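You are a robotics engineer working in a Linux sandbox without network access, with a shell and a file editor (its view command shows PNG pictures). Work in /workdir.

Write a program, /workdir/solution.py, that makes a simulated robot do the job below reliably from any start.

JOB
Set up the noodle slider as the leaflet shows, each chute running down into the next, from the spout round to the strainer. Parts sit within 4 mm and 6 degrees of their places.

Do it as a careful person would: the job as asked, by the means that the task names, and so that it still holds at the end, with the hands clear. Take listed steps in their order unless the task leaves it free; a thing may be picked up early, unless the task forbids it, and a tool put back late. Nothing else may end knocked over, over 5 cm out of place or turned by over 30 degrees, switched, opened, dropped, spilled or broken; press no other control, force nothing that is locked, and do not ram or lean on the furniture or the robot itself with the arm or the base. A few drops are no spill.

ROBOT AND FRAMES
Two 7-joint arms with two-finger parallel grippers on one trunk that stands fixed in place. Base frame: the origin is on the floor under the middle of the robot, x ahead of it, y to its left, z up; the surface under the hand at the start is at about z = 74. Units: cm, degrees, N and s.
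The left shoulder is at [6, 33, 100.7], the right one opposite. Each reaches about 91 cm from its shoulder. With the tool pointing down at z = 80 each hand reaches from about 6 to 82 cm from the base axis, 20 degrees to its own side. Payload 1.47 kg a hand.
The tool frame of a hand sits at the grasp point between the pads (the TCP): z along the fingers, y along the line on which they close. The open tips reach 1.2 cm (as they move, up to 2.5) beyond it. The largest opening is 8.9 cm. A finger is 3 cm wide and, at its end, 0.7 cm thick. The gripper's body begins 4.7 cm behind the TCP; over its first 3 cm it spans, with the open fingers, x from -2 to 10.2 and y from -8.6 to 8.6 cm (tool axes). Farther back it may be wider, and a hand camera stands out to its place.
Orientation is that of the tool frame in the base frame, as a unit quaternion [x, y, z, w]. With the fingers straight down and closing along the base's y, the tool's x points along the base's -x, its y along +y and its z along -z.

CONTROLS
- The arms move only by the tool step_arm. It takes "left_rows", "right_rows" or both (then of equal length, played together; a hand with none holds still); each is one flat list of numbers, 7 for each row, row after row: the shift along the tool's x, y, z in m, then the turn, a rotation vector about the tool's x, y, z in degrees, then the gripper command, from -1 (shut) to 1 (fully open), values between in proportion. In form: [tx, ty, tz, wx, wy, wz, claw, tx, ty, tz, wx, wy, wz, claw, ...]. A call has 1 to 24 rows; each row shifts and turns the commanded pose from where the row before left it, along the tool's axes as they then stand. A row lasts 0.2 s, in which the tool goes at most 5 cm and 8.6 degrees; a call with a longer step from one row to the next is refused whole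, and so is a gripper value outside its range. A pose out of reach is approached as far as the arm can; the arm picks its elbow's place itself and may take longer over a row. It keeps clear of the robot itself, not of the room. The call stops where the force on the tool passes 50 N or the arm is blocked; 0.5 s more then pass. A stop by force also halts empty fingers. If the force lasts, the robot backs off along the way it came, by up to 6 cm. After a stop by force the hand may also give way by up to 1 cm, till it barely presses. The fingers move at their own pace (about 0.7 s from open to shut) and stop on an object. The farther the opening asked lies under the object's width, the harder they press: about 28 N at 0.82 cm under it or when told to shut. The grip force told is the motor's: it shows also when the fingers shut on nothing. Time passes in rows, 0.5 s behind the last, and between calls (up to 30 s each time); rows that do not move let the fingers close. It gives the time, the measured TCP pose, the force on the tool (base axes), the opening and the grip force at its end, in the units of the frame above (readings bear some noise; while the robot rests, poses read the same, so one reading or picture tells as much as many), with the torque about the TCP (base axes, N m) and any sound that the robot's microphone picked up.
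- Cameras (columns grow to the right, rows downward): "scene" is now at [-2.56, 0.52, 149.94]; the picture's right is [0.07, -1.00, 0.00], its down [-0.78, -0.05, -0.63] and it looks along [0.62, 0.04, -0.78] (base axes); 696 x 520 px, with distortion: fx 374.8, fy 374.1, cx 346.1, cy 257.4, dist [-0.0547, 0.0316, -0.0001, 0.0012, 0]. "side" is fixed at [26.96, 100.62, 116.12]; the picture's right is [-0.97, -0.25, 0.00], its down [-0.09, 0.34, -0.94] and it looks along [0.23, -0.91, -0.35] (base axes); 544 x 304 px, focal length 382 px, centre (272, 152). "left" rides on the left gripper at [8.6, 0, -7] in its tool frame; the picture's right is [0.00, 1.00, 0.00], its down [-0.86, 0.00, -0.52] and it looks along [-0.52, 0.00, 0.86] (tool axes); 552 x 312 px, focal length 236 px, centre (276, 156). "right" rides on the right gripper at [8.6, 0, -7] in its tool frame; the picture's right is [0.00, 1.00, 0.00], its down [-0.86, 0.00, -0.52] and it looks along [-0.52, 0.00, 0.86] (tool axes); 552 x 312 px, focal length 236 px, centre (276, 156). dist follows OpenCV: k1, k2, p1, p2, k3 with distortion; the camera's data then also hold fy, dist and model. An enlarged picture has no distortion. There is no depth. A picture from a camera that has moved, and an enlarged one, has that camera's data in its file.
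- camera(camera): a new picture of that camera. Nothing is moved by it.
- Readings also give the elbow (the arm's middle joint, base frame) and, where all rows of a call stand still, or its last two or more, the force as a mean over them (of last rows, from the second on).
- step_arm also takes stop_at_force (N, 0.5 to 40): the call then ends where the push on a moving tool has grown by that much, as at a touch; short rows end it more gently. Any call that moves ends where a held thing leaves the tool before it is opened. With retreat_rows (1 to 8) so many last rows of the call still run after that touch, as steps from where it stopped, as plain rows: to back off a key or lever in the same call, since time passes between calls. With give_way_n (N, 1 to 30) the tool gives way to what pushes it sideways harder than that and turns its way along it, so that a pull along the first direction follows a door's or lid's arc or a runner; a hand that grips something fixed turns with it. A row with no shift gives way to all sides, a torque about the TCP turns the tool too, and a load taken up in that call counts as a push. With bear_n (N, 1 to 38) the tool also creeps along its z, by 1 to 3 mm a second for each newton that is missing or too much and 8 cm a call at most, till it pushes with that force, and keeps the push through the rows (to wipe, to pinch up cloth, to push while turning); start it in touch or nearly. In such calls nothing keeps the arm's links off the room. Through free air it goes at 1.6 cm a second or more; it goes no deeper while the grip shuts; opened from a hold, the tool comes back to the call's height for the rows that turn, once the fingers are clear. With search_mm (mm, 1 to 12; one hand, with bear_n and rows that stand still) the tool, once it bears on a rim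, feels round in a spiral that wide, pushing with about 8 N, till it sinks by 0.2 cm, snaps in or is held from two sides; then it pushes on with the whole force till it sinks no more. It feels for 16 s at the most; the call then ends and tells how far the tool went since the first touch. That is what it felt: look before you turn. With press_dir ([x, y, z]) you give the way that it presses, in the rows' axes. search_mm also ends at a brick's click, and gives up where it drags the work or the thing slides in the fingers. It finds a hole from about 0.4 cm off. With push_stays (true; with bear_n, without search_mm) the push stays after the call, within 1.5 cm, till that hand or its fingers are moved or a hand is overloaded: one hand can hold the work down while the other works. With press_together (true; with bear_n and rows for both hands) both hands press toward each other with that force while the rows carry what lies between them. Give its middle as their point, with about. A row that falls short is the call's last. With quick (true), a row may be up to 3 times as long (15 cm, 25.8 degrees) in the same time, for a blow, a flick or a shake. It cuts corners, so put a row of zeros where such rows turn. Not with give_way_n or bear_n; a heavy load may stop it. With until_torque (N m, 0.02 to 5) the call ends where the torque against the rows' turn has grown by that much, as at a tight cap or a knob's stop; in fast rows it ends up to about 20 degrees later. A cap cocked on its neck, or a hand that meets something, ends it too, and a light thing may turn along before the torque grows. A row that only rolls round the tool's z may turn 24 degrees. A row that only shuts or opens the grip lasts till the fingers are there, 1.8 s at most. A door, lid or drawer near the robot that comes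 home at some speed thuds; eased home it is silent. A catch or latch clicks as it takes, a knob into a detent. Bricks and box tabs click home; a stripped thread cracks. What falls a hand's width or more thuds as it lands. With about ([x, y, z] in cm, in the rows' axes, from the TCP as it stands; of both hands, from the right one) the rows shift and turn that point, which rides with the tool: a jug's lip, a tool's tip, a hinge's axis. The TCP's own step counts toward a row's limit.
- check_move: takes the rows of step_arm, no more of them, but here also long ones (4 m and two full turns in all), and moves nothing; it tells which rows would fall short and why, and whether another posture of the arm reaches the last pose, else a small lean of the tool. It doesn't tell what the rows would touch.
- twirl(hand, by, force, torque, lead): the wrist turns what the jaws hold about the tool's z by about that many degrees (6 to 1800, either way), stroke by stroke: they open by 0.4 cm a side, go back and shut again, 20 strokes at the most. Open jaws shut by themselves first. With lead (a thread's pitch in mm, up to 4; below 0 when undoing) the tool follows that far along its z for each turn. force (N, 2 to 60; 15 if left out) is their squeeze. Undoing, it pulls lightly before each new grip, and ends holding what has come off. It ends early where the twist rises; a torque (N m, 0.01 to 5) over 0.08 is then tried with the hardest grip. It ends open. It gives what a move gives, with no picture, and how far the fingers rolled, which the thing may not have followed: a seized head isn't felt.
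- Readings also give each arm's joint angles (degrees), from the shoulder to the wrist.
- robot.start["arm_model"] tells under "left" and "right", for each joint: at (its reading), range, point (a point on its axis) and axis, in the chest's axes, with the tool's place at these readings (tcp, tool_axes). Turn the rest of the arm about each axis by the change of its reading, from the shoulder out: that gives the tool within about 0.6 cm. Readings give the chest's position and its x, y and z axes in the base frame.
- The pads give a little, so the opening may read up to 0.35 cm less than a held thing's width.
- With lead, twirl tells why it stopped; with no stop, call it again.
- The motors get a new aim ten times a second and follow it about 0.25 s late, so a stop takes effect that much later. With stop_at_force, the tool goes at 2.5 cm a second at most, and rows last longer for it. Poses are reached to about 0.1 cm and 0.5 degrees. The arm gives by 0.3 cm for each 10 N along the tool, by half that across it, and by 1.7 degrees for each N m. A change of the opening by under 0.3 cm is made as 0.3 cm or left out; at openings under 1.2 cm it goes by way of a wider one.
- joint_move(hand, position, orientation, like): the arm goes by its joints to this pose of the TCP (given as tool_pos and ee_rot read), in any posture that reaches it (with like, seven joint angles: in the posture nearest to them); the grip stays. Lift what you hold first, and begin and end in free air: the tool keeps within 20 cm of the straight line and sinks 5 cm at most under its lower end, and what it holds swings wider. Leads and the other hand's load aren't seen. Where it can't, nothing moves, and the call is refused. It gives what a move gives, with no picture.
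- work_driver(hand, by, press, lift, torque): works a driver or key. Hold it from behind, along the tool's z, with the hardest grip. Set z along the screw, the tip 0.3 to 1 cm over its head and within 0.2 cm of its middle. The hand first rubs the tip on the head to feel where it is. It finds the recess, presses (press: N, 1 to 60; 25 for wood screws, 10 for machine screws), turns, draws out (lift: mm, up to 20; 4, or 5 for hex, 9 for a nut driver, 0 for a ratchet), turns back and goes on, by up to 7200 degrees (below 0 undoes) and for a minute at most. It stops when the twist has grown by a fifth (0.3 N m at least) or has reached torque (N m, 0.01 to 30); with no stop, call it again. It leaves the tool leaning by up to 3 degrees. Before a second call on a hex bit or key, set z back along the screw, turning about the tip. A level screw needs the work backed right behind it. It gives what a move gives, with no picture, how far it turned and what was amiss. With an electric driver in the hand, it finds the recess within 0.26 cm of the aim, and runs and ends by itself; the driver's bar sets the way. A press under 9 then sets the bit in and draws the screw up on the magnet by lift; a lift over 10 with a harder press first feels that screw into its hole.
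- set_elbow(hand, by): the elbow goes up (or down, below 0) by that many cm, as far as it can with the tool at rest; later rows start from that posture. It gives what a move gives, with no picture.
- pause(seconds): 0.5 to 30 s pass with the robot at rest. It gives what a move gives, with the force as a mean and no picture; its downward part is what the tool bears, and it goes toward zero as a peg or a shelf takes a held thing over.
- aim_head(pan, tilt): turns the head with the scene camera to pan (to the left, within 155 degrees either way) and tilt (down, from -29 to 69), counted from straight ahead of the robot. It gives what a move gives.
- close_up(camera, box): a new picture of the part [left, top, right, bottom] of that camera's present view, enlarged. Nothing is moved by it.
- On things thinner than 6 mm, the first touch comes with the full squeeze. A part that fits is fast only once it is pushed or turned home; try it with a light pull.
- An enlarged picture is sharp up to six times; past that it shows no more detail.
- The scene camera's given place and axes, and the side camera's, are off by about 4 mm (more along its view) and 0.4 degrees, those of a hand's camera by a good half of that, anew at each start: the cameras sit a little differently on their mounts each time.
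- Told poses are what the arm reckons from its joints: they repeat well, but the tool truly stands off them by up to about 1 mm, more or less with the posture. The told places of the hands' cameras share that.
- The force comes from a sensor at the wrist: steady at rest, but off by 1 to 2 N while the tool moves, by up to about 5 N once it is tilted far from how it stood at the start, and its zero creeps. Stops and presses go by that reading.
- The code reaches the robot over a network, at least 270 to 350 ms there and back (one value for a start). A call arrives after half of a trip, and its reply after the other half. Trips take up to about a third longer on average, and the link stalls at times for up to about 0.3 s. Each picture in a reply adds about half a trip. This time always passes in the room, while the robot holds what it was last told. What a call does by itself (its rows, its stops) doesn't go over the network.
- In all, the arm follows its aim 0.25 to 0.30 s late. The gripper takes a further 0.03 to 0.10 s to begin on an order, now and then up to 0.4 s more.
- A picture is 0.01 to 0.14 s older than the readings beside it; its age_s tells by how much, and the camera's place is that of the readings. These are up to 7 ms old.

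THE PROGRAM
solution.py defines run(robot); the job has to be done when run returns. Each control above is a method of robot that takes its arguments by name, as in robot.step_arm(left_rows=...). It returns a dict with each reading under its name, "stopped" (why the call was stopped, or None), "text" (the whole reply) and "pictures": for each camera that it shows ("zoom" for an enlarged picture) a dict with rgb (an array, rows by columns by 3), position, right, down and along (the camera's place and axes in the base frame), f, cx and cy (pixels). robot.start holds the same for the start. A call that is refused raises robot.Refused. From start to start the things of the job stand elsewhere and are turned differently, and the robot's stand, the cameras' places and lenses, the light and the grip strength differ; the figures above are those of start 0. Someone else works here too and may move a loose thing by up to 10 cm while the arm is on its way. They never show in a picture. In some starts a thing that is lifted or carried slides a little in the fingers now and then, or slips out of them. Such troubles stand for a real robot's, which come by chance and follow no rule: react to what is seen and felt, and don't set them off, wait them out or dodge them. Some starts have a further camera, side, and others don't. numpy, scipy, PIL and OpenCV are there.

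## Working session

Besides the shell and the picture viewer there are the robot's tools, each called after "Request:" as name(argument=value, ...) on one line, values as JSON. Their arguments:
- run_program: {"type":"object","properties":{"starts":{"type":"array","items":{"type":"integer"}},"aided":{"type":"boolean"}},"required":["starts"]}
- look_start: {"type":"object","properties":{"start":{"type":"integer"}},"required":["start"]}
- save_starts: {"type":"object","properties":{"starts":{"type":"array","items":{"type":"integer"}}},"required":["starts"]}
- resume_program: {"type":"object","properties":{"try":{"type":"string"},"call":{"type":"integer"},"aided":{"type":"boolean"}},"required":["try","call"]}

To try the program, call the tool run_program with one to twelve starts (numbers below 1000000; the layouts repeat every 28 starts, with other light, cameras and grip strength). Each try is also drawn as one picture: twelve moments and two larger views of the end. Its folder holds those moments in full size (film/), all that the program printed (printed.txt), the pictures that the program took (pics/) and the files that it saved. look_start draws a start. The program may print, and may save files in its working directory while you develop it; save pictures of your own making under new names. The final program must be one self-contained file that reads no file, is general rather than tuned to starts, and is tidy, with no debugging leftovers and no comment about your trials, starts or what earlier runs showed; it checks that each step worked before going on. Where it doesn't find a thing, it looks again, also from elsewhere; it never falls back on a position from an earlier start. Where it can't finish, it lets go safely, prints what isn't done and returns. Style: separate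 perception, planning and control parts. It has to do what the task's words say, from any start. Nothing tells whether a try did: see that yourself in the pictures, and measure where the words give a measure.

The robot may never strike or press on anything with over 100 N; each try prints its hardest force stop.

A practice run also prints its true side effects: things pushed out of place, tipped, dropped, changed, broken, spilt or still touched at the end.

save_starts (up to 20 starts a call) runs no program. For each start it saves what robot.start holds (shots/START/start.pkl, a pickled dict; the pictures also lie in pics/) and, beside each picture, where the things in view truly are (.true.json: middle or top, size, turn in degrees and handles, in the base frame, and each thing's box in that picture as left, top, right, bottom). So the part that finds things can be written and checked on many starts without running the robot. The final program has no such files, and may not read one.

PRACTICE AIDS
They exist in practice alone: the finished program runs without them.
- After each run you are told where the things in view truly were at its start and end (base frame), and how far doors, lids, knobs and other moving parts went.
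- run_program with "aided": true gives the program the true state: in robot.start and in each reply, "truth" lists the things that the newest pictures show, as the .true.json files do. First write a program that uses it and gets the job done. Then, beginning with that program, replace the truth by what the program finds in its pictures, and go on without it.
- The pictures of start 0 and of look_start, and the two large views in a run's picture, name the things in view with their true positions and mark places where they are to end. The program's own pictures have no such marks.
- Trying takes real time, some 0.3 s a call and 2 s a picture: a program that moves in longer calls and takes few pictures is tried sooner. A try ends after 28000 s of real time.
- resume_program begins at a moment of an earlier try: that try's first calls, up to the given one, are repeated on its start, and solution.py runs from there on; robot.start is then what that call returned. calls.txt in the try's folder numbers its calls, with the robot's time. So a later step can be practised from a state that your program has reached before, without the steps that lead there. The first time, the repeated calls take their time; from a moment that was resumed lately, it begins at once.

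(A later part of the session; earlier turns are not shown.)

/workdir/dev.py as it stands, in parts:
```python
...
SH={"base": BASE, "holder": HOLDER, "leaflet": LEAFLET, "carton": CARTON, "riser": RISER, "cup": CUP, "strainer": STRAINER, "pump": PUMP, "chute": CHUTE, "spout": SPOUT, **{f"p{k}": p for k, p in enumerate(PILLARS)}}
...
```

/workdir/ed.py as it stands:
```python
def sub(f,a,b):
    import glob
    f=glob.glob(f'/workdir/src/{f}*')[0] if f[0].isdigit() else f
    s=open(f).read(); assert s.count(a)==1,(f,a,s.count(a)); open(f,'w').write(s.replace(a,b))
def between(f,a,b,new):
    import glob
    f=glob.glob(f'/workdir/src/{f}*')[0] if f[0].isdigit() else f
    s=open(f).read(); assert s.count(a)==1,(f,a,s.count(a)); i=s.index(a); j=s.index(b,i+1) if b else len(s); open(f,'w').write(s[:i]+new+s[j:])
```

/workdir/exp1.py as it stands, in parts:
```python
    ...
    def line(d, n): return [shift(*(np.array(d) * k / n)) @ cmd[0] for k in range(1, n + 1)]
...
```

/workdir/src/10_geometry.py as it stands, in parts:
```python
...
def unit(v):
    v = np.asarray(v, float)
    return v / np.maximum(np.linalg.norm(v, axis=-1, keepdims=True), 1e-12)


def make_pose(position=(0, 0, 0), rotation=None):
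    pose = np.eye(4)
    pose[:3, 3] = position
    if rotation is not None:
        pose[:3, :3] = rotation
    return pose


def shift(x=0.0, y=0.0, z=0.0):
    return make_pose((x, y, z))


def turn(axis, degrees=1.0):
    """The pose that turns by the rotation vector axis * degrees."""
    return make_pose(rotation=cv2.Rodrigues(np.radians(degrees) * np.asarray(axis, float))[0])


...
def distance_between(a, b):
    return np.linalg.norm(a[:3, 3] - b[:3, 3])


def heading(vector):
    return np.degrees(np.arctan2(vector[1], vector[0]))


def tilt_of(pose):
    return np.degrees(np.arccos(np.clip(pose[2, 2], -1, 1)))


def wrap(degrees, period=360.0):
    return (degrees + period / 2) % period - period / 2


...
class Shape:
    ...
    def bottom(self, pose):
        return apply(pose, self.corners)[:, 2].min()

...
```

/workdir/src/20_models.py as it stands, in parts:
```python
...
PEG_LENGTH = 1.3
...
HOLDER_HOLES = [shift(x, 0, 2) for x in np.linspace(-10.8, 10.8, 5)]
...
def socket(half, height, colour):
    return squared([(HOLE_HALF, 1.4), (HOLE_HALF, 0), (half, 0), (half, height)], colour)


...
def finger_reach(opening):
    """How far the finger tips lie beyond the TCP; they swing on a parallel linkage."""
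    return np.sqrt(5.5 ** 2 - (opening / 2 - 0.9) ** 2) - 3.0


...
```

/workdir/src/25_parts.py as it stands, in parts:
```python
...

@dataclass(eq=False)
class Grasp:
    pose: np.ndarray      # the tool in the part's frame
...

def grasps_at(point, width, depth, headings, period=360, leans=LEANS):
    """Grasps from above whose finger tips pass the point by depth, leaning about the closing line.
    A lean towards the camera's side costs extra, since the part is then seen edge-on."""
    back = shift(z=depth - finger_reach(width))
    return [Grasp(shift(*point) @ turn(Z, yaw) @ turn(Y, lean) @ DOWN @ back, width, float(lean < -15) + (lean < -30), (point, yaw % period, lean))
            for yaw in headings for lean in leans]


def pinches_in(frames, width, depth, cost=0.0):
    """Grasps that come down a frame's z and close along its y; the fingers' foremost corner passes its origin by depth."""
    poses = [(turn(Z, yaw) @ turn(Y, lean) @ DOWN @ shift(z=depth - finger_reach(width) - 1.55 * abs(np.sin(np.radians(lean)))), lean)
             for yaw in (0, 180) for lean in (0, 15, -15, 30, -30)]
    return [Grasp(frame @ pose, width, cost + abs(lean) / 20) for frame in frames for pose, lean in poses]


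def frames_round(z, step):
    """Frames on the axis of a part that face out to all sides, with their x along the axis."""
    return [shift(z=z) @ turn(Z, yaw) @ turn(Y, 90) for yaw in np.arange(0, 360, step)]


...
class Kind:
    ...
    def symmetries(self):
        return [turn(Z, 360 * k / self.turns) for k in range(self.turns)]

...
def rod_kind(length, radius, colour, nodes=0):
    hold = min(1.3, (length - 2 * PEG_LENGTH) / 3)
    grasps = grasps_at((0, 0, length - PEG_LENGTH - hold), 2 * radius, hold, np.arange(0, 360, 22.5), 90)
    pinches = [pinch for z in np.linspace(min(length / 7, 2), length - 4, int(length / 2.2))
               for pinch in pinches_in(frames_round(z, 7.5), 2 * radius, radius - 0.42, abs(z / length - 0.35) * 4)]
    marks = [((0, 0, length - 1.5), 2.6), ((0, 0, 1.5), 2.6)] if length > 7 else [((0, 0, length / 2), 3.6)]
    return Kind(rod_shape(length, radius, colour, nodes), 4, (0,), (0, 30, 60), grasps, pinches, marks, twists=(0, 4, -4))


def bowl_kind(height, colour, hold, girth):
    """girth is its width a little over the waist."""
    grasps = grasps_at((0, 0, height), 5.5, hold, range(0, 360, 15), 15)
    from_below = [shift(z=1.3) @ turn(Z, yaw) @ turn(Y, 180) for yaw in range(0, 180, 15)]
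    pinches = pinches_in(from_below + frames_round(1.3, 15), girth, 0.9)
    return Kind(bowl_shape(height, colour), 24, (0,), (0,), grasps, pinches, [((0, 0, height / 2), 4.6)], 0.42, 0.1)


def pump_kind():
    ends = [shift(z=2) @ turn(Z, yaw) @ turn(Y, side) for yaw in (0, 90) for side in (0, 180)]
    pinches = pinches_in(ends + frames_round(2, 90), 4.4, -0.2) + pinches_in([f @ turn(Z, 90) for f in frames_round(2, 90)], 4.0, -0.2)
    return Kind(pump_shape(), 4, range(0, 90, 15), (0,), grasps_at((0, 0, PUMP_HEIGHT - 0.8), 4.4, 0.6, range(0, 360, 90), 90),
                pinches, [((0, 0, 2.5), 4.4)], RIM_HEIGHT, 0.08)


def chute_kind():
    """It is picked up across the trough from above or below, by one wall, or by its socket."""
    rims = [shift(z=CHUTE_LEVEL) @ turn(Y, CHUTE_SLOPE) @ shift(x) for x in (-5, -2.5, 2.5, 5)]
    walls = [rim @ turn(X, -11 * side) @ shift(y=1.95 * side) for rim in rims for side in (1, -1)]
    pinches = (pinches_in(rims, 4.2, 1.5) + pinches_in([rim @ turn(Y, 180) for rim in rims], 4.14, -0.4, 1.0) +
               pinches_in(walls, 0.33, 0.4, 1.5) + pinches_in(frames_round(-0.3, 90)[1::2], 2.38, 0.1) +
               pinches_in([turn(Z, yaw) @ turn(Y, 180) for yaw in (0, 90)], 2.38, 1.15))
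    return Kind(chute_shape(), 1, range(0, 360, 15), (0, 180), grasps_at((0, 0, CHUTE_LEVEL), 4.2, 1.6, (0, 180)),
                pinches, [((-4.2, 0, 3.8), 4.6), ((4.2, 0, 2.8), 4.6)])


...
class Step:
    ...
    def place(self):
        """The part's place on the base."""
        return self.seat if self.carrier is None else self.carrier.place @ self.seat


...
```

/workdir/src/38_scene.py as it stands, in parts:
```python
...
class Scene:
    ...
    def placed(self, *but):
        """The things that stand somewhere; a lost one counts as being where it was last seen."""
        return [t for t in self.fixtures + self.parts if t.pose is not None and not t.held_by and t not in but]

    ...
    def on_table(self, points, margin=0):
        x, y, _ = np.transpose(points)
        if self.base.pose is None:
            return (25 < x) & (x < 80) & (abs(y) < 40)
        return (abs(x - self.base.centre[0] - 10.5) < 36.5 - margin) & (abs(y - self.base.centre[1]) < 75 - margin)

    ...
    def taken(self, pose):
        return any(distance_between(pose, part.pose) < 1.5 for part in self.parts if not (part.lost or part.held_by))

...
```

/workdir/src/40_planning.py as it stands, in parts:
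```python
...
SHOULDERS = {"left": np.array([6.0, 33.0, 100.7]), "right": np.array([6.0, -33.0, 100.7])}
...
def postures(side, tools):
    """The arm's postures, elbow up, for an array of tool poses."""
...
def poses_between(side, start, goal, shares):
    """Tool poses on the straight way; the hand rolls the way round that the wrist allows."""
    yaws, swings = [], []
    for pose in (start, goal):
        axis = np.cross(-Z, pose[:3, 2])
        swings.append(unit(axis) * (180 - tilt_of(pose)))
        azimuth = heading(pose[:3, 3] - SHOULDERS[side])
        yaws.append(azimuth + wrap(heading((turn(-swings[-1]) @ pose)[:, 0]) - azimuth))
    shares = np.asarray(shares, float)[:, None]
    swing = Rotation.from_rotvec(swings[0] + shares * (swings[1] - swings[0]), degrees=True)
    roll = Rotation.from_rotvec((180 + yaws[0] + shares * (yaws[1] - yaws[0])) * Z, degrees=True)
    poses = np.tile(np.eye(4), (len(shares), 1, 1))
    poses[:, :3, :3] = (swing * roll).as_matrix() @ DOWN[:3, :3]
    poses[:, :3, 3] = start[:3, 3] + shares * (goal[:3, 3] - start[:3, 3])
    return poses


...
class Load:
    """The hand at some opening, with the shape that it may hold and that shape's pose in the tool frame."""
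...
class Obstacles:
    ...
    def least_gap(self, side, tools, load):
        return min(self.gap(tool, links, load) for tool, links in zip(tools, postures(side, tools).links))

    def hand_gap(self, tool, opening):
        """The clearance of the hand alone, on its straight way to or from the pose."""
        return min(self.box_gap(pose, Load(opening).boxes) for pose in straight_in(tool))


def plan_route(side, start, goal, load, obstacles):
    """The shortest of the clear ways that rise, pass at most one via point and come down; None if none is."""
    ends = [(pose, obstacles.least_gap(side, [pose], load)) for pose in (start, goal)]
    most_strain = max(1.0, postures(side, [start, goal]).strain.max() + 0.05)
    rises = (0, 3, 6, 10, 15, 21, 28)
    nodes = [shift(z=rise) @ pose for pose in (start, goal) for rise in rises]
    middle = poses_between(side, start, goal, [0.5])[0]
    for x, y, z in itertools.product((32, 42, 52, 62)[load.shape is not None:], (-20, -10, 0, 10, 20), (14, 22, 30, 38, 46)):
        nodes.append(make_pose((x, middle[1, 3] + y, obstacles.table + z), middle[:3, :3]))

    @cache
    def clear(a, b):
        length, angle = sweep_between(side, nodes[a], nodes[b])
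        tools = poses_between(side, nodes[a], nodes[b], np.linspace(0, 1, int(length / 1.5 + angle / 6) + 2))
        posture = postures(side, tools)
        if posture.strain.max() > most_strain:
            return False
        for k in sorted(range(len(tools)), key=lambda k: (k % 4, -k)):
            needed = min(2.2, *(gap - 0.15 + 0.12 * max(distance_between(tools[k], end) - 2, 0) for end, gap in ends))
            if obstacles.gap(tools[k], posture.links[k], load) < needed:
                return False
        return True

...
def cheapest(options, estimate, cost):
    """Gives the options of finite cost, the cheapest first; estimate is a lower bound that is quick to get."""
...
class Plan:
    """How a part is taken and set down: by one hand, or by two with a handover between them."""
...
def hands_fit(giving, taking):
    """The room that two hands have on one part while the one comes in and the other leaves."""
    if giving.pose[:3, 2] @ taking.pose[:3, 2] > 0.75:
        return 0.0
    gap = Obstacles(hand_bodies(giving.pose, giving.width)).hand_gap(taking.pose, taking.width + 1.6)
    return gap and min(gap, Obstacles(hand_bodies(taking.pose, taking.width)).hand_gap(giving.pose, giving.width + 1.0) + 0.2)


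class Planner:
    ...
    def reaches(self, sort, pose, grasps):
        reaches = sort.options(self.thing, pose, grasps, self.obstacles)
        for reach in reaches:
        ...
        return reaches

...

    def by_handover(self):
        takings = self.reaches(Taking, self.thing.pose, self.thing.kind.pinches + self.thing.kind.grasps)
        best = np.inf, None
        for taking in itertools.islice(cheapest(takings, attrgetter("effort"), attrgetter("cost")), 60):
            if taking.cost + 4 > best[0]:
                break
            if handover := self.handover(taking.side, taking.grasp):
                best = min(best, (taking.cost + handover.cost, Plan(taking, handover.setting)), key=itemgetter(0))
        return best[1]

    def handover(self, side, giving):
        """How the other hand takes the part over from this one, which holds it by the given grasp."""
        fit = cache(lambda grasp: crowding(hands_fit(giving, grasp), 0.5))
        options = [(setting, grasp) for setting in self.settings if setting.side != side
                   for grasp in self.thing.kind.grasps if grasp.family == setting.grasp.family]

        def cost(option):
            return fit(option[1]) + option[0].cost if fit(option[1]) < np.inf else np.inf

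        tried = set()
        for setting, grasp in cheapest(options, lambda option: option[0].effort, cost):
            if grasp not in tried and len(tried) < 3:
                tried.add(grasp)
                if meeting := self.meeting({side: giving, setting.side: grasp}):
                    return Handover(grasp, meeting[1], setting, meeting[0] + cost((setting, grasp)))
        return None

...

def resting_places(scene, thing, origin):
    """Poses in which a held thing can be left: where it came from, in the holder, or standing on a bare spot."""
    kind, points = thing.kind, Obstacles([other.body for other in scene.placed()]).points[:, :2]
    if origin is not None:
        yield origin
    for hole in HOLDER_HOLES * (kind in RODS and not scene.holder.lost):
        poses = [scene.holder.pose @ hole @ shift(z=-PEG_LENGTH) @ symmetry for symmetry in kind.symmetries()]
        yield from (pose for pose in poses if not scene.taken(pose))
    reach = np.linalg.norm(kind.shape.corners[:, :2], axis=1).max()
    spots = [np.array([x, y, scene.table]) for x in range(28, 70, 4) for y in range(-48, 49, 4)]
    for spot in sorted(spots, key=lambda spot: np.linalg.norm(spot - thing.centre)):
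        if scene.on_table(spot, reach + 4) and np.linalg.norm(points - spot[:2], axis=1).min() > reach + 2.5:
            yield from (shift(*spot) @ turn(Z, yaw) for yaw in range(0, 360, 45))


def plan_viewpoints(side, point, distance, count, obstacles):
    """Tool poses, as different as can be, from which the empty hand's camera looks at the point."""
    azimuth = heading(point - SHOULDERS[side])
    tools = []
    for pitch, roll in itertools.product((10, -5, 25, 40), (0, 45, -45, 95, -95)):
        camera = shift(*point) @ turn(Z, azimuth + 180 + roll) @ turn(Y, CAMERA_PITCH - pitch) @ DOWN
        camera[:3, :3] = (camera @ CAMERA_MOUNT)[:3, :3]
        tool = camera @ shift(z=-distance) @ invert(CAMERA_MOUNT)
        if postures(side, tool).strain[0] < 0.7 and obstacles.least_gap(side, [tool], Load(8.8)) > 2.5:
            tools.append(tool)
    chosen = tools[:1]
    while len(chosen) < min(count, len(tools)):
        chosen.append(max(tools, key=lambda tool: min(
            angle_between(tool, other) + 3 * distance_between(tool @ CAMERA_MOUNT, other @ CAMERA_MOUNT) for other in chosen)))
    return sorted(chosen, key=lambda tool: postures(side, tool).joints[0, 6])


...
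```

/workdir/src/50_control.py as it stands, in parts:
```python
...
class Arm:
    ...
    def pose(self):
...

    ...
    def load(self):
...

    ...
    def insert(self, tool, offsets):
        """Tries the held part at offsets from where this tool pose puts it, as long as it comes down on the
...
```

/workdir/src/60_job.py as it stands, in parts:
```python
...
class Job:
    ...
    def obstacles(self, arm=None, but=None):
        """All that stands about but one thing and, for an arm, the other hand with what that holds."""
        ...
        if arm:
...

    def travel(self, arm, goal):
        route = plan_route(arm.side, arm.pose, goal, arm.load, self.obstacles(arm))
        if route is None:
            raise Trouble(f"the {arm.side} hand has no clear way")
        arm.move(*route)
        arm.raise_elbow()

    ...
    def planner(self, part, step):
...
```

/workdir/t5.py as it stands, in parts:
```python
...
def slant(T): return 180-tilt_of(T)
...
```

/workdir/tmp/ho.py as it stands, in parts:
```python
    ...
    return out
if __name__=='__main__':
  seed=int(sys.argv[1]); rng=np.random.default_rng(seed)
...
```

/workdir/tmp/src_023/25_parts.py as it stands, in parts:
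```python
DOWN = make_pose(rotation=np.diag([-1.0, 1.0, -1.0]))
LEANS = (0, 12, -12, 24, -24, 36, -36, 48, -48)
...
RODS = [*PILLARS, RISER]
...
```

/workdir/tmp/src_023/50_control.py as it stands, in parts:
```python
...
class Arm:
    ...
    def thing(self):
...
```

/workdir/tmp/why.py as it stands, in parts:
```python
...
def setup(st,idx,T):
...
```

View /workdir/tmp/m1.png

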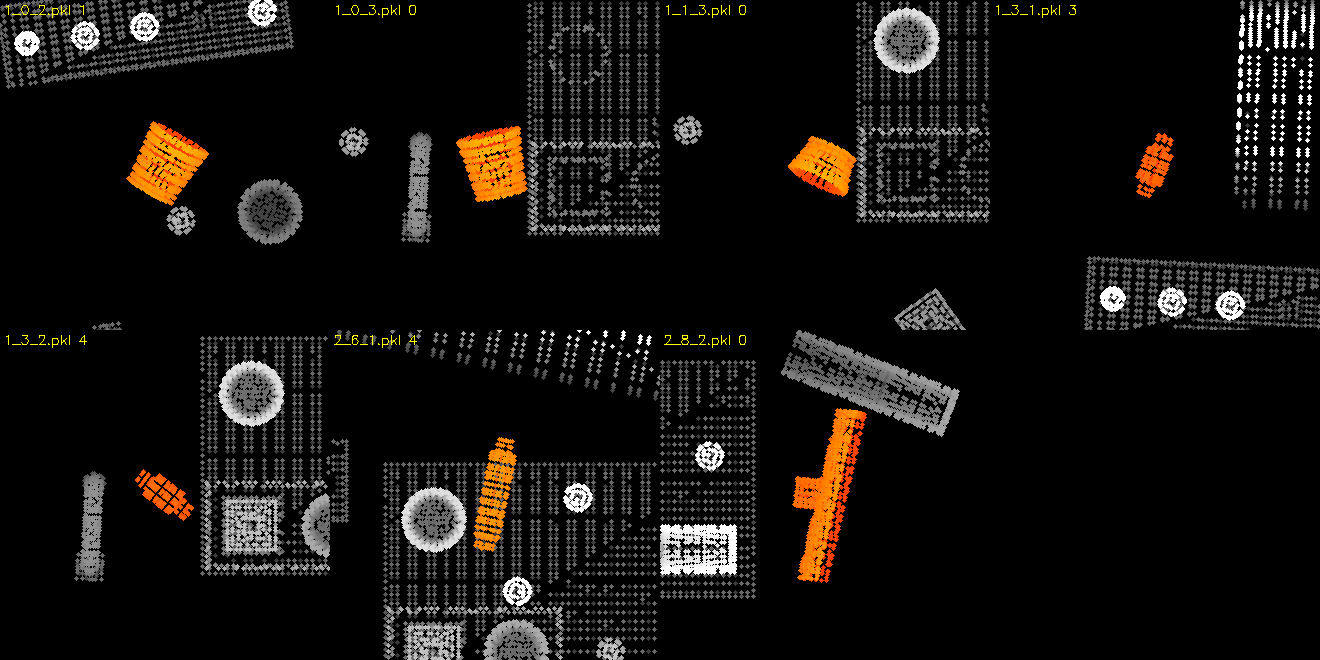

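```bash
cd /workdir && cat > tmp/why2.py <<'EOF'
import sys; sys.path.insert(0,'tmp')
from why import *
sc,job,step,p=setup(*load('tmp/none_2_8_2.pkl')); pl=job.planner(p,step); G=p.kind.pinches+p.kind.grasps
print(p.pose)
for t in pl.reaches(Taking,p.pose,G):
    own=Obstacles([p.body])
    print(t.side,G.index(t.grasp),t.grasp.width,'slant %.0f'%slant(t.tool),'closed %.2f'%t.obstacles.least_gap(t.side,[t.tool],Load(t.grasp.width)),'table %.2f'%Obstacles([],74).hand_gap(t.tool,t.grasp.width),['%.2f'%own.hand_gap(t.tool,t.grasp.width+s) for s in (2.4,1.6,1)])
for f in ['tmp/none_1_3_1.pkl','tmp/none_1_3_2.pkl','tmp/none_2_6_1.pkl','tmp/none_1_0_2.pkl']:
    sc,job,step,p=setup(*load(f)); pl=job.planner(p,step); G=p.kind.pinches+p.kind.grasps
    for t in pl.reaches(Taking,p.pose,G):
        if t.cost<np.inf: print(f,t.side,t.grasp.pose[:3,3],t.grasp.pose[:3,2],t.grasp.pose[:3,0],'best fit %.2f'%max(hands_fit(t.grasp,g) for g in p.kind.grasps))
EOF
./py tmp/why2.py
```

```text
[[ -0.99  -0.05  -0.1   44.13]
 [  0.11  -0.23  -0.97 -24.13]
 [  0.03  -0.97   0.23  75.19]
 [  0.     0.     0.     1.  ]]
left 170 2.38 slant 14 closed 0.00 table 0.60 ['0.31', '0.32', '0.32']
left 171 2.38 slant 29 closed 0.00 table 0.59 ['0.54', '0.52', '0.50']
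left 172 2.38 slant 2 closed 1.33 table 1.33 ['0.08', '0.11', '0.13']
left 173 2.38 slant 44 closed -2.26 table 0.49 ['1.20', '0.80', '0.50']
left 175 2.38 slant 14 closed 0.12 table 0.60 ['0.31', '0.32', '0.32']
left 176 2.38 slant 2 closed 0.09 table 1.33 ['0.08', '0.11', '0.13']
left 177 2.38 slant 29 closed 0.00 table 0.59 ['0.54', '0.52', '0.50']
left 179 2.38 slant 44 closed -2.26 table 0.14 ['1.20', '0.80', '0.50']
right 170 2.38 slant 14 closed 0.00 table 0.60 ['0.31', '0.32', '0.32']
right 171 2.38 slant 29 closed 0.00 table 0.59 ['0.54', '0.52', '0.50']
right 172 2.38 slant 2 closed 1.33 table 1.33 ['0.08', '0.11', '0.13']
right 174 2.38 slant 17 closed 1.27 table 1.27 ['0.00', '0.00', '0.00']
right 175 2.38 slant 14 closed 0.12 table 0.60 ['0.31', '0.32', '0.32']
right 176 2.38 slant 2 closed 0.09 table 1.33 ['0.08', '0.11', '0.13']
right 177 2.38 slant 29 closed 0.00 table 0.59 ['0.54', '0.52', '0.50']
right 178 2.38 slant 17 closed 1.27 table 1.27 ['0.00', '0.00', '0.00']
right 179 2.38 slant 44 closed -2.13 table 0.14 ['1.20', '0.80', '0.50']
tmp/none_1_3_1.pkl left [ 1.8  -0.24  0.8 ] [-0.99  0.13 -0.  ] [ 0. -0. -1.] best fit 0.21
tmp/none_1_3_1.pkl left [1.82 0.   1.6 ] [-1.  0. -0.] [ 0. -0. -1.] best fit 0.00
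tmp/none_1_3_1.pkl left [ 1.8  -0.24  1.6 ] [-0.99  0.13 -0.  ] [ 0. -0. -1.] best fit 0.00
tmp/none_1_3_2.pkl left [-0.   -2.24  2.9 ] [ 0.    0.87 -0.5 ] [0.   0.5  0.87] best fit 0.00
tmp/none_1_3_2.pkl left [-0.   -2.24  2.9 ] [ 0.    0.87 -0.5 ] [-0.   -0.5  -0.87] best fit 0.00
tmp/none_1_3_2.pkl left [ 0.58 -2.17  2.9 ] [-0.22  0.84 -0.5 ] [-0.13  0.48  0.87] best fit 0.00
tmp/none_1_3_2.pkl left [ 0.58 -2.17  2.9 ] [-0.22  0.84 -0.5 ] [ 0.13 -0.48 -0.87] best fit 0.00
tmp/none_2_6_1.pkl left [-1.57 -0.91  6.1 ] [ 0.87  0.5  -0.  ] [0. 0. 1.] best fit 0.00
tmp/none_2_6_1.pkl left [-1.86 -1.07  6.67] [ 0.84  0.48 -0.26] [0.22 0.13 0.97] best fit 0.00
tmp/none_2_6_1.pkl right [-1.57 -0.91  6.1 ] [ 0.87  0.5  -0.  ] [0. 0. 1.] best fit 0.00
tmp/none_2_6_1.pkl right [-1.57 -0.91  6.1 ] [ 0.87  0.5  -0.  ] [-0.  0. -1.] best fit 0.00
tmp/none_1_0_2.pkl left [-1.32 -1.32  2.38] [ 0.61  0.61 -0.5 ] [0.35 0.35 0.87] best fit 0.46
```

```bash
cd /workdir && cat > tmp/edit_c.py <<'EOF'
from ed import *
between('25', "def grasps_at(", "def pinches_in(", '''def grasps_at(point, width, depth, headings, period=360, leans=LEANS, cost=0.0):
    """Grasps from above whose finger tips pass the point by depth, leaning about the closing line.
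    A lean towards the camera's side costs extra, since the part is then seen edge-on."""
    back = shift(z=depth - finger_reach(width))
    return [Grasp(shift(*point) @ turn(Z, yaw) @ turn(Y, lean) @ DOWN @ back, width,
                  cost + (lean < -15) + (lean < -30), (point, yaw % period, lean)) for yaw in headings for lean in leans]


''')
between('25', "def frames_round(", "@dataclass(eq=False)\nclass Kind", '''def frames_round(z, step, roll=0):
    """Frames on the axis of a part that face out to all sides; unrolled, their x lies along the axis."""
    return [shift(z=z) @ turn(Z, yaw) @ turn(Y, 90) @ turn(Z, roll) for yaw in np.arange(0, 360, step)]


''')
sub('25', '''    hold = min(1.3, (length - 2 * PEG_LENGTH) / 3)
    grasps = grasps_at((0, 0, length - PEG_LENGTH - hold), 2 * radius, hold, np.arange(0, 360, 22.5), 90)
''', '''    grasps = [grasp for hold, cost in ([(1.3, 0)] if length > 7 else [(1.0, 0), (0.6, 2)]) for grasp in
              grasps_at((0, 0, length - PEG_LENGTH - hold), 2 * radius, hold, np.arange(0, 360, 22.5), 90, cost=cost)]
''')
sub('25', '''    pinches = pinches_in(from_below + frames_round(1.3, 15), girth, 0.9)
''', '''    pinches = pinches_in(from_below + frames_round(1.3, 15), girth, 0.9) + pinches_in(frames_round(height / 2, 15, 90), height, -0.8, 3)
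''')
sub('25', "pinches_in([f @ turn(Z, 90) for f in frames_round(2, 90)], 4.0, -0.2)", "pinches_in(frames_round(2, 90, 90), 4.0, -0.2)")
sub('25', '''"""It is picked up across the trough from above or below, by one wall, or by its socket."""''', '''"""It is picked up across the trough from above or below, by one wall, by its socket or by its closed end."""''')
sub('25', "frames_round(-0.3, 90)[1::2], 2.38, 0.1) +", "frames_round(-0.55, 90)[1::2], 2.38, 0.1) +")
sub('25', '''2.38, 1.15))
''', '''2.38, 1.15) +
               pinches_in([rims[0] @ shift(-1.8, 0, -1.02) @ turn(X, side) for side in (90, -90)], 2.05, 0.8, 1.5))
''')
between('40', "    def by_handover(", "    def handover(", '''    def by_handover(self):
        """Where no handover suits any taking, the part can at least be lifted out to a better place."""
        takings = self.reaches(Taking, self.thing.pose, self.thing.kind.pinches + self.thing.kind.grasps)
        best = np.inf, None
        for taking in itertools.islice(cheapest(takings, attrgetter("effort"), attrgetter("cost")), 40):
            if taking.cost + 4 > best[0]:
                break
            if handover := self.handover(taking.side, taking.grasp):
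                best = min(best, (taking.cost + handover.cost, Plan(taking, handover.setting)), key=itemgetter(0))
            elif best[1] is None and (settings := [setting for setting in self.settings if setting.side != taking.side]):
                best = np.inf, Plan(taking, min(settings, key=attrgetter("cost")))
        return best[1]

''')
between('40', "def resting_places(", "def plan_viewpoints(", '''def resting_places(scene, thing, origin):
    """Poses in which a held thing can be left: in the holder, on a bare spot upright or as it lay, or where it lay."""
    kind, points = thing.kind, Obstacles([other.body for other in scene.placed()]).points[:, :2]
    origins = [] if origin is None else [origin]
    for hole in HOLDER_HOLES * (kind in RODS and not scene.holder.lost):
        poses = [scene.holder.pose @ hole @ shift(z=-PEG_LENGTH) @ symmetry for symmetry in kind.symmetries()]
        yield from (pose for pose in poses if not scene.taken(pose))
    attitudes = [make_pose(rotation=pose[:3, :3]) @ shift(*-kind.shape.centre) for pose in (np.eye(4), *origins)]
    spots = [np.array([x, y, scene.table]) for x in range(32, 65, 4) for y in range(-44, 45, 4)]
    rooms = [np.linalg.norm(points - spot[:2], axis=1).min() - kind.shape.radius for spot in spots]
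    for room, spot in sorted(zip(rooms, spots), key=lambda item: np.linalg.norm(item[1] - thing.centre) - 5 * min(item[0], 8)):
        if room > 2 and scene.on_table(spot, kind.shape.radius + 5):
            for attitude, yaw in itertools.product(attitudes, (0, 45, -45, 90, -90, 180)):
                yield shift(*spot) @ shift(z=-kind.shape.bottom(attitude)) @ turn(Z, yaw) @ attitude
    yield from origins


''')
EOF
./py tmp/edit_c.py && ./py tmp/why.py; rm tmp/none_*; (./py tmp/ho.py 3 8 0 1 2 3 > tmp/o1.txt 2>&1 &  ./py tmp/ho.py 4 6 5 6 7 9 10 12 > tmp/o2.txt 2>&1; wait); cat tmp/o1.txt tmp/o2.txt
```

```text
tmp/none_1_0_2.pkl dipping cup [52.85 31.96 76.49] 139 31 [np.float64(2.0), np.float64(2.3), np.float64(2.4), np.float64(2.4), np.float64(2.6)]
tmp/none_1_0_3.pkl dipping cup [50.9   8.15 76.49] 200 70 [np.float64(2.2), np.float64(2.5), np.float64(2.5), np.float64(2.5), np.float64(2.8)]
tmp/none_1_1_3.pkl strainer [44.65 18.02 76.46] 210 46 [np.float64(3.2), np.float64(3.2), np.float64(3.2), np.float64(3.3), np.float64(3.3)]
tmp/none_1_3_1.pkl shortest pillar [66.47 28.57 75.14] 132 3 [np.float64(1.9), np.float64(2.2), np.float64(2.6)]
tmp/none_1_3_2.pkl shortest pillar [51.74  8.45 75.14] 322 4 [np.float64(3.7), np.float64(3.7), np.float64(4.0), np.float64(5.0)]
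tmp/none_2_6_1.pkl short pillar [58.21  5.04 77.16] 528 4 [np.float64(2.8), np.float64(3.7), np.float64(3.7), np.float64(4.0)]
tmp/none_2_8_2.pkl chute [ 43.9  -26.46  75.76] 29 12 [np.float64(1.0), np.float64(2.3), np.float64(2.6), np.float64(3.1), np.float64(3.3)]
dipping cup l1+11/s15,84,84/h15/t5 r1+4/s12,44,44/h10/t2 Dl6/s37 l2+6/s10,45,45/h10/t7 l3+4/s10,45,45/h10/t10R1 Dr8/s37R1 r2+6/s12,44,44/h10/t18 l1+4/s10,45,45/h10/t2
strainer Dl7/s32 l2+6/s13,45,45/h10/t30 l1+7/s13,45,45/h10/t25 Dl7/s32 l1+9/s13,45,45/h10/t30 Dl7/s32 l2+6/s39,45,45/h10/t33R2 l3+8/s39,45,45/h10/t22
pump l0+7/s0,45,45/h10/t2 l0+6/s0,45,45/h10/t2 r2+12/s30,75,75/h21/t3 r0+7/s0,25,65/h10/t5 r0+6/s0,45,45/h10/t5 l1+7/s0,45,45/h10/t2 l2+11/s30,77,77/h15/t4 l1+13/s15,82,82/h15/t4R3R5
Traceback (most recent call last):
  File "/workdir/tmp/ho.py", line 39, in <module>
    h=job.planner(p,step).handover(tk.side,tk.grasp); ob=job.obstacles(but=p); A_=h.pose@tk.grasp.pose; B_=h.pose@h.grasp.pose
                                                                                  ^^^^^^
AttributeError: 'NoneType' object has no attribute 'pose'
tall pillar l2+3/s0,45,45/h10/t6 r3+5/s21,49,49/h10/t11R2 l2+3/s0,45,45/h10/t6 l2+4/s17,47,47/h10/t11 l1+3/s22,45,45/h10/t3 l2+4/s0,52,52/h10/t2
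Traceback (most recent call last):
  File "/workdir/tmp/ho.py", line 39, in <module>
    h=job.planner(p,step).handover(tk.side,tk.grasp); ob=job.obstacles(but=p); A_=h.pose@tk.grasp.pose; B_=h.pose@h.grasp.pose
                                                                                  ^^^^^^
AttributeError: 'NoneType' object has no attribute 'pose'
```

```bash
cd /workdir && python - <<'EOF'
from ed import *
sub('tmp/ho.py', "            h=job.planner(p,step).handover(tk.side,tk.grasp);", "            h=job.planner(p,step).handover(tk.side,tk.grasp)\n            if h is None: line.append('OUT'+tag+'/t%.0f'%t1); continue\n           ")
sub('tmp/ho.py', "if __name__=='__main__':", '''_pr=plan_route; _n=[0]
def plan_route(*a):
    r=_pr(*a)
    if r is None:
        _n[0]+=1; side,s,g,L,ob=a; pickle.dump((side,s,g,L.opening,next((k for k in SH if SH[k].shape is L.shape),None),L.pose,ob.points,ob.table),open(f'tmp/nr_{os.getpid()}_{_n[0]}.pkl','wb'))
    return r
if __name__=='__main__':''')
EOF
(./py tmp/ho.py 3 8 0 1 2 3 > tmp/o1.txt 2>&1 &  ./py tmp/ho.py 4 6 5 6 7 9 10 12 > tmp/o2.txt 2>&1; wait); cat tmp/o1.txt tmp/o2.txt | cut -c1-250
cat > tmp/nr.py <<'EOF'
from t5 import *
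for f in sorted(glob.glob('tmp/nr_*.pkl')):
    side,s,g,op,k,h,pts,tb=load(f); ob=Obstacles([],tb); ob.points=pts; L=Load(op,SH[k].shape if k else None,h); t0=time.time()
    r=plan_route(side,s,g,L,ob)
    print(f,side,k,s[:3,3],g[:3,3],'slant %.0f %.0f'%(slant(s),slant(g)),'gaps %.1f %.1f'%(ob.least_gap(side,[s],L),ob.least_gap(side,[g],L)),r and len(r),'t%.1f'%(time.time()-t0))
    if not r:
        for e in (s,g): 
            T=[shift(z=z)@e for z in (0,3,6,10,15,21,28)]; print('   rise gaps',np.round([ob.least_gap(side,[t],L) for t in T],1),'strain',postures(side,T).strain.round(1),postures(side,e).joints[0].round())
        T=poses_between(side,s,g,np.linspace(0,1,9)); print('   way gaps',np.round([ob.least_gap(side,[t],L) for t in T],1),'strain',postures(side,T).strain.round(1))
EOF
./py tmp/nr.py
```

```text
dipping cup l1+11/s15,84,84/h15/t5 r1+4/s12,44,44/h10/t2 Dl6/s37 l2+6/s10,45,45/h10/t7 l3+4/s10,45,45/h10/t10R1 Dr8/s37R1 r2+6/s12,44,44/h10/t18 l1+4/s10,45,45/h10/t2
strainer Dl7/s32 l2+6/s13,45,45/h10/t31 l1+7/s13,45,45/h10/t26 Dl7/s32 l1+9/s13,45,45/h10/t29 Dl7/s32 l2+6/s39,45,45/h10/t33R2 l3+8/s39,45,45/h10/t23
pump l0+7/s0,45,45/h10/t3 l0+6/s0,45,45/h10/t2 r2+12/s30,75,75/h21/t3 r0+7/s0,25,65/h10/t5 r0+6/s0,45,45/h10/t5 l1+7/s0,45,45/h10/t2 l2+11/s30,77,77/h15/t4 l1+13/s15,82,82/h15/t4R3R5
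shortest pilla l2+5/s2,45,45/h10/t22 l2+6/s2,45,45/h10/t18 OUT/t5 NONE(8,[8, 13],z-0.0,) l2+6/s2,45,45/h10/t16R3R5 r2+6/s2,45,45/h10/t36 r3+8/s17,43,43/h10/t29 l4+7/s60,60,60/h10/t6R3R5
tall pillar l2+3/s0,45,45/h10/t6 r3+5/s21,49,49/h10/t11R2 l2+3/s0,45,45/h10/t5 l2+4/s17,47,47/h10/t10 l1+3/s22,45,45/h10/t3 l2+4/s0,52,52/h10/t2
short pillar NONE(13,[-4, 2],z-0.0,b) l2+4/s0,45,45/h10/t3 l3+4/s7,45,45/h10/t6R3R5 l2+4/s0,45,45/h10/t4 OUT/t7 r2+4/s0,45,45/h10/t3
chute on the s Dr4/s54 l1+5/s2,37,38/h10/t1 Dr3/s11 Dr3/s54 l3+8/s53,91,51/h10/t1 l1+4/s2,37,38/h10/t1
chute on the t r4+5/s53,53,53/h10/t0 r1+5/s2,39,39/h10/t0 NONE(11,[-1, 15],z0.2,) NONE(12,[23, 8],z0.0,) r4+3/s33,43,43/h10/t0R2 Dr1/s11
chute on the t r3+5/s14,25,65/h10/t0 Dr4/s42 NONE(7,[5, -1],z0.0,b) r1+13/s8,82,82/h28/t2 l3+8/s53,91,51/h10/t1 r3+4/s14,45,45/h10/t1
spout r4+4/s60,28,28/h10/t2 l5+5/s60,36,36/h10/t1 r2+6/s2,65,25/h10/t5R2R4 r2+6/s4,50,50/h10/t3 l2+6/s2,45,45/h10/t4 l5+4/s60,32,32/h10/t1
tmp/nr_6303_1.pkl left None [ 30.  53. 112.] [70.05 18.75 84.6 ] slant 0 10 gaps 3.0 1.6 None t4.4
   rise gaps [3. 3. 3. 3. 3. 3. 3.] strain [0.  0.  0.  0.  0.  0.6 2.1] [-40. -31.  -0. 120.  -0.  91. -40.]
   rise gaps [1.6 1.6 2.3 3.  3.  3.  3. ] strain [0.6 0.7 0.9 1.1 1.5 2.  2.8] [10. 52.  0. 59.  7. 76. 93.]
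   way gaps [3.  3.  3.  3.  3.  1.9 0.6 0.9 1.6] strain [0.  0.  0.  0.  0.  0.  0.  0.  0.6]
tmp/nr_6303_2.pkl right None [ 30. -53. 112.] [46.37 20.29 82.83] slant 0 37 gaps 3.0 3.0 None t1.1
   rise gaps [3. 3. 3. 3. 3. 3. 3.] strain [0.  0.  0.  0.  0.  0.6 2.1] [-40. -31.  -0. 120.   0.  91. -40.]
   rise gaps [3. 3. 3. 3. 3. 3. 3.] strain [0.9 1.  1.1 1.  0.7 0.3 0. ] [ 58.  39.   0.  90.  12.  14. -29.]
   way gaps [3. 3. 3. 3. 3. 3. 3. 3. 3.] strain [0.  0.  0.  0.  0.  0.1 0.8 1.1 0.9]
tmp/nr_6303_3.pkl left strainer [29.61 -2.04 81.93] [36.01 33.14 86.31] slant 39 45 gaps 0.7 3.0 None t0.4
   rise gaps [0.7 1.5 3.  3.  3.  3.  3. ] strain [0. 0. 0. 0. 0. 0. 0.] [ 72.  19.   0. 122. -36.  66. -53.]
   rise gaps [3. 3. 3. 3. 3. 3. 3.] strain [0. 0. 0. 0. 0. 0. 0.] [-11.  12.   0. 124.  13.  87. -77.]
   way gaps [0.7 0.5 0.7 2.1 2.8 2.6 3.  3.  3. ] strain [0. 0. 0. 0. 0. 0. 0. 0. 0.]
tmp/nr_6303_4.pkl right None [ 30. -53. 112.] [38.93 23.46 90.3 ] slant 0 82 gaps 3.0 3.0 None t8.6
   rise gaps [3. 3. 3. 3. 3. 3. 3.] strain [0.  0.  0.  0.  0.  0.6 2.1] [-40. -31.  -0. 120.   0.  91. -40.]
   rise gaps [3. 3. 3. 3. 3. 3. 3.] strain [0.9 0.8 0.8 0.8 1.  1.1 1.3] [ 40.  42.   0.  96.  92.  78. 133.]
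   way gaps [3. 3. 3. 3. 3. 3. 3. 3. 3.] strain [0.  0.  0.  0.  0.1 0.7 1.4 1.3 0.9]
tmp/nr_6303_5.pkl right pump [35.46 29.47 89.38] [38.95 10.6  84.19] slant 82 0 gaps 3.0 1.4 None t0.7
   rise gaps [3. 3. 3. 3. 3. 3. 3.] strain [0.9 0.9 0.9 0.9 1.  1.1 1.3] [ 47.  45.   0.  91.  97.  73. 134.]
   rise gaps [1.4 3.  3.  3.  3.  3.  3. ] strain [0.  0.  0.  0.  0.  0.  0.1] [ 53.  23.   0. 108.   0.  49.  53.]
   way gaps [3.  3.  3.  3.  3.  3.  0.8 0.7 1.4] strain [0.9 1.3 1.3 0.6 0.2 0.  0.  0.  0. ]
tmp/nr_6303_6.pkl right None [ 30. -53. 112.] [44.54 26.   90.93] slant 0 45 gaps 3.0 3.0 None t1.4
   rise gaps [3. 3. 3. 3. 3. 3. 3.] strain [0.  0.  0.  0.  0.  0.6 2.1] [-40. -31.  -0. 120.   0.  91. -40.]
   rise gaps [3. 3. 3. 3. 3. 3. 3.] strain [0.7 1.  1.2 1.1 0.8 0.4 0. ] [ 62.  39.   0.  77.  -3.  19. -48.]
   way gaps [3. 3. 3. 3. 3. 3. 3. 3. 3.] strain [0.  0.  0.  0.  0.  0.1 0.8 1.1 0.7]
tmp/nr_6303_7.pkl right p0 [47.01 30.29 85.98] [43.95 -5.5  84.1 ] slant 45 0 gaps 3.0 2.5 None t0.6
   rise gaps [3. 3. 3. 3. 3. 3. 3.] strain [0.7 1.  1.2 1.1 0.9 0.5 0. ] [ 61.  55.   0.  58.  -3.  22. -49.]
   rise gaps [2.5 3.  3.  3.  3.  3.  3. ] strain [0. 0. 0. 0. 0. 0. 0.] [ 36.  10.   0. 127.   0.  43. -54.]
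   way gaps [3.  3.  3.  3.  0.5 0.  0.2 0.  2.5] strain [0.7 1.1 1.2 0.9 0.7 0.4 0.2 0.  0. ]
tmp/nr_6303_8.pkl right None [ 30. -53. 112.] [62.   -8.48 88.9 ] slant 0 60 gaps 3.0 2.6 None t7.5
   rise gaps [3. 3. 3. 3. 3. 3. 3.] strain [0.  0.  0.  0.  0.  0.6 2.1] [-40. -31.  -0. 120.   0.  91. -40.]
   rise gaps [2.6 3.  3.  3.  3.  3.  3. ] strain [0.5 0.6 0.7 0.8 0.9 1.  1.2] [  6.  32.   0. 101.  71.  66. 128.]
   way gaps [3.  3.  3.  3.  3.  3.  3.  3.  2.6] strain [0.  0.  0.  0.  0.4 0.9 1.6 1.1 0.5]
tmp/nr_6303_9.pkl right p0 [62.   -2.42 85.4 ] [38.95 -5.5  84.1 ] slant 60 0 gaps 2.6 2.5 None t0.5
   rise gaps [2.6 3.  3.  3.  3.  3.  3. ] strain [0.6 0.5 0.6 0.7 0.8 1.  1.2] [ 13.  37.   0.  98.  76.  60. 127.]
   rise gaps [2.5 3.  3.  3.  3.  3.  3. ] strain [0. 0. 0. 0. 0. 0. 0.] [ 40.   4.   0. 136.   0.  41. -95.]
   way gaps [2.6 3.  3.  3.  3.  3.  2.3 2.6 2.5] strain [0.6 0.7 1.  1.3 1.6 1.2 0.7 0.2 0. ]
tmp/nr_6304_1.pkl right p2 [ 56.05 -11.5   83.03] [42.16 29.8  83.77] slant 21 49 gaps 0.4 3.0 None t0.3
   rise gaps [0.4 0.4 0.7 0.7 1.8 3.  3. ] strain [0. 0. 0. 0. 0. 0. 0.] [ 17.  23.   0. 112.  30.  46. -58.]
   rise gaps [3. 3. 3. 3. 3. 3. 3.] strain [0.3 0.3 0.2 0.2 0.2 0.5 1. ] [49. 51.  0. 73. 61. 55. 75.]
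   way gaps [0.4 0.  0.  0.  2.2 3.  3.  3.  3. ] strain [0.  0.  0.  0.  0.  0.1 0.2 0.2 0.3]
tmp/nr_6304_2.pkl right None [ 30. -53. 112.] [ 37.24 -38.52  91.53] slant 0 45 gaps 3.0 3.0 None t6.0
   rise gaps [3. 3. 3. 3. 3. 3. 3.] strain [0.  0.  0.  0.  0.  0.6 2.1] [-40. -31.  -0. 120.   0.  91. -40.]
   rise gaps [3. 3. 3. 3. 3. 3. 3.] strain [0.5 0.6 0.7 0.8 0.9 1.  1.1] [-38. -23.  -0. 155.  50.  66. 128.]
   way gaps [3. 3. 3. 3. 3. 3. 3. 3. 3.] strain [0.  0.  0.  0.  0.5 1.1 1.6 1.1 0.5]
tmp/nr_6304_3.pkl right p1 [ 39.71 -34.23  86.58] [ 47.45 -16.    87.2 ] slant 45 0 gaps 3.0 2.5 None t1.6
   rise gaps [3. 3. 3. 3. 3. 3. 3.] strain [0.4 0.5 0.7 0.8 0.9 1.1 1.2] [-25. -15.  -0. 158.  62.  53. 123.]
   rise gaps [2.5 3.  3.  3.  3.  3.  3. ] strain [0. 0. 0. 0. 0. 0. 0.] [ 22.   3.   0. 130.   0.  47.  67.]
   way gaps [3.  3.  3.  3.  3.  2.6 2.4 2.4 2.5] strain [0.4 1.2 1.3 0.4 0.1 0.1 0.  0.  0. ]
tmp/nr_6304_4.pkl right chute [ 59.68 -13.81  83.76] [53.93 28.69 89.11] slant 33 43 gaps 0.0 3.0 None t1.2
   rise gaps [0.  0.  0.  0.8 3.  3.  3. ] strain [0. 0. 0. 0. 0. 0. 0.] [  9.  28.   0. 106.  43.  53.  39.]
   rise gaps [3. 3. 3. 3. 3. 3. 3.] strain [0.2 0.2 0.3 0.4 0.7 1.1 1.7] [47. 50.  0. 69. 50. 37.  7.]
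   way gaps [0.  0.  0.  0.  0.  0.4 2.8 3.  3. ] strain [0.  0.  0.1 0.1 0.1 0.2 0.2 0.1 0.2]
tmp/nr_6304_5.pkl right spout [34.42 16.68 80.86] [ 40.42 -25.32  86.02] slant 2 65 gaps 1.8 3.0 None t3.2
   rise gaps [1.8 2.5 2.6 2.6 3.  3.  3. ] strain [0.  0.  0.  0.  0.  0.  0.3] [ 60.  31.   0. 101.   1.  49.  34.]
   rise gaps [3. 3. 3. 3. 3. 3. 3.] strain [0.3 0.4 0.5 0.6 0.7 0.9 1.1] [-21.   9.   0. 142.  60.  78. 118.]
   way gaps [1.8 0.  1.4 1.6 1.3 1.5 3.  3.  3. ] strain [0.  0.  0.4 0.5 0.4 1.2 1.5 0.8 0.3]
tmp/nr_6304_6.pkl right None [ 40.45 -31.66  88.98] [ 30. -53. 112.] slant 65 0 gaps 2.2 3.0 None t1.4
   rise gaps [2.2 2.5 3.  3.  3.  3.  3. ] strain [0.3 0.4 0.5 0.6 0.7 0.9 1. ] [-31.   9.   0. 136.  51.  86. 120.]
   rise gaps [3. 3. 3. 3. 3. 3. 3.] strain [0.  0.  0.  0.  0.  0.6 2.1] [-40. -31.  -0. 120.   0.  91. -40.]
   way gaps [2.2 3.  3.  3.  3.  3.  3.  3.  3. ] strain [0.3 1.  1.6 1.2 0.6 0.1 0.  0.  0. ]
```

```bash
cd /workdir && cat > tmp/edit_d.py <<'EOF'
from ed import *
between('40', "    def by_handover(", "    def handover(", '''    def by_handover(self):
        """Where no handover suits any taking, the plan at least gets the part lifted out to a better place."""
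        takings = self.reaches(Taking, self.thing.pose, self.thing.kind.pinches + self.thing.kind.grasps)
        takings = list(itertools.islice(cheapest(takings, attrgetter("effort"), attrgetter("cost")), 30))
        handovers = ((taking, self.handover(taking.side, taking.grasp)) for taking in takings)
        if found := list(itertools.islice(filter(itemgetter(1), handovers), 6)):
            taking, handover = min(found, key=lambda pair: pair[0].cost + pair[1].cost)
            return Plan(taking, handover.setting)
        settings = cheapest(self.settings, attrgetter("effort"), attrgetter("cost"))
        return next((Plan(takings[0], setting) for setting in settings if takings and setting.side != takings[0].side), None)

''')
sub('40', '''    for pose in (start, goal):
        axis = np.cross(-Z, pose[:3, 2])
        swings.append(unit(axis) * (180 - tilt_of(pose)))
        azimuth = heading(pose[:3, 3] - SHOULDERS[side])
        yaws.append(azimuth + wrap(heading((turn(-swings[-1]) @ pose)[:, 0]) - azimuth))
''', '''    for pose, roll in zip((start, goal), postures(side, [start, goal]).joints[:, 6]):
        swings.append(unit(np.cross(-Z, pose[:3, 2])) * (180 - tilt_of(pose)))
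        about = heading(pose[:3, 3] - SHOULDERS[side]) + (roll if side == "left" else -roll)
        yaws.append(about + wrap(heading((turn(-swings[-1]) @ pose)[:, 0]) - about))
''')
sub('40', '''def plan_route(side, start, goal, load, obstacles):
    """The shortest of the clear ways that rise, pass at most one via point and come down; None if none is."""
''', '''def plan_route(side, start, goal, load, obstacles, caution=1.0):
    """The shortest of the clear ways that rise, pass at most one via point and come down; None if none is.
    With less caution it passes things closer and strains the arm more."""
''')
sub('40', "most_strain = max(1.0, postures", "most_strain = max(1.45 - 0.45 * caution, postures")
sub('40', "needed = min(2.2, *(gap - 0.15 + 0.12 * max(distance_between(tools[k], end) - 2, 0) for end, gap in ends))",
          "needed = min(2.2, 3 * caution, *(gap - 0.15 + 0.12 * caution * max(distance_between(tools[k], end) - 2, 0) for end, gap in ends))")
sub('60', '''        route = plan_route(arm.side, arm.pose, goal, arm.load, self.obstacles(arm))
''', '''        way = arm.side, arm.pose, goal, arm.load, self.obstacles(arm)
        route = plan_route(*way) or plan_route(*way, caution=0.3)
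''')
sub('tmp/nr.py', "r=plan_route(side,s,g,L,ob)", "r=plan_route(side,s,g,L,ob) or plan_route(side,s,g,L,ob,0.3)")
sub('tmp/ho.py', "r=_pr(*a)", "r=_pr(*a) or _pr(*a,0.3)")
EOF
./py tmp/edit_d.py; ./py tmp/nr.py;  ./py tmp/why.py
```

```text
tmp/nr_6303_1.pkl left None [ 30.  53. 112.] [70.05 18.75 84.6 ] slant 0 10 gaps 3.0 1.6 2 t4.6
tmp/nr_6303_2.pkl right None [ 30. -53. 112.] [46.37 20.29 82.83] slant 0 37 gaps 3.0 3.0 1 t1.3
tmp/nr_6303_3.pkl left strainer [29.61 -2.04 81.93] [36.01 33.14 86.31] slant 39 45 gaps 0.7 3.0 None t0.9
   rise gaps [0.7 1.5 3.  3.  3.  3.  3. ] strain [0. 0. 0. 0. 0. 0. 0.] [ 72.  19.   0. 122. -36.  66. -53.]
   rise gaps [3. 3. 3. 3. 3. 3. 3.] strain [0. 0. 0. 0. 0. 0. 0.] [-11.  12.   0. 124.  13.  87. -77.]
   way gaps [0.7 0.5 0.7 2.1 2.8 2.6 3.  3.  3. ] strain [0. 0. 0. 0. 0. 0. 0. 0. 0.]
tmp/nr_6303_4.pkl right None [ 30. -53. 112.] [38.93 23.46 90.3 ] slant 0 82 gaps 3.0 3.0 1 t0.1
tmp/nr_6303_5.pkl right pump [35.46 29.47 89.38] [38.95 10.6  84.19] slant 82 0 gaps 3.0 1.4 2 t0.1
tmp/nr_6303_6.pkl right None [ 30. -53. 112.] [44.54 26.   90.93] slant 0 45 gaps 3.0 3.0 1 t1.6
tmp/nr_6303_7.pkl right p0 [47.01 30.29 85.98] [43.95 -5.5  84.1 ] slant 45 0 gaps 3.0 2.5 2 t0.8
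tmp/nr_6303_8.pkl right None [ 30. -53. 112.] [62.   -8.48 88.9 ] slant 0 60 gaps 3.0 2.6 1 t0.1
tmp/nr_6303_9.pkl right p0 [62.   -2.42 85.4 ] [38.95 -5.5  84.1 ] slant 60 0 gaps 2.6 2.5 2 t0.1
tmp/nr_6304_1.pkl right p2 [ 56.05 -11.5   83.03] [42.16 29.8  83.77] slant 21 49 gaps 0.4 3.0 2 t0.9
tmp/nr_6304_2.pkl right None [ 30. -53. 112.] [ 37.24 -38.52  91.53] slant 0 45 gaps 3.0 3.0 1 t0.1
tmp/nr_6304_3.pkl right p1 [ 39.71 -34.23  86.58] [ 47.45 -16.    87.2 ] slant 45 0 gaps 3.0 2.5 1 t0.1
tmp/nr_6304_4.pkl right chute [ 59.68 -13.81  83.76] [53.93 28.69 89.11] slant 33 43 gaps 0.0 3.0 None t3.4
   rise gaps [0.  0.  0.  0.8 3.  3.  3. ] strain [0. 0. 0. 0. 0. 0. 0.] [  9.  28.   0. 106.  43.  53.  39.]
   rise gaps [3. 3. 3. 3. 3. 3. 3.] strain [0.2 0.2 0.3 0.4 0.7 1.1 1.7] [47. 50.  0. 69. 50. 37.  7.]
   way gaps [0.  0.  0.  0.  0.  0.4 2.8 3.  3. ] strain [0.  0.  0.1 0.1 0.1 0.2 0.2 0.1 0.2]
tmp/nr_6304_5.pkl right spout [34.42 16.68 80.86] [ 40.42 -25.32  86.02] slant 2 65 gaps 1.8 3.0 3 t1.0
tmp/nr_6304_6.pkl right None [ 40.45 -31.66  88.98] [ 30. -53. 112.] slant 65 0 gaps 2.2 3.0 1 t0.1
tmp/none_3_3_3.pkl shortest pillar [63.4  -2.96 75.14] 218 0 []
tmp/none_4_10_2.pkl chute [43.83 -4.91 83.72] 9 0 []
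tmp/none_4_6_0.pkl short pillar [57.5  -6.26 77.16] 503 0 []
tmp/none_4_9_2.pkl chute [70.05 -9.05 75.76] 2 0 []
tmp/none_4_9_3.pkl chute [ 63.12 -33.37  81.7 ] 0 0 []
```

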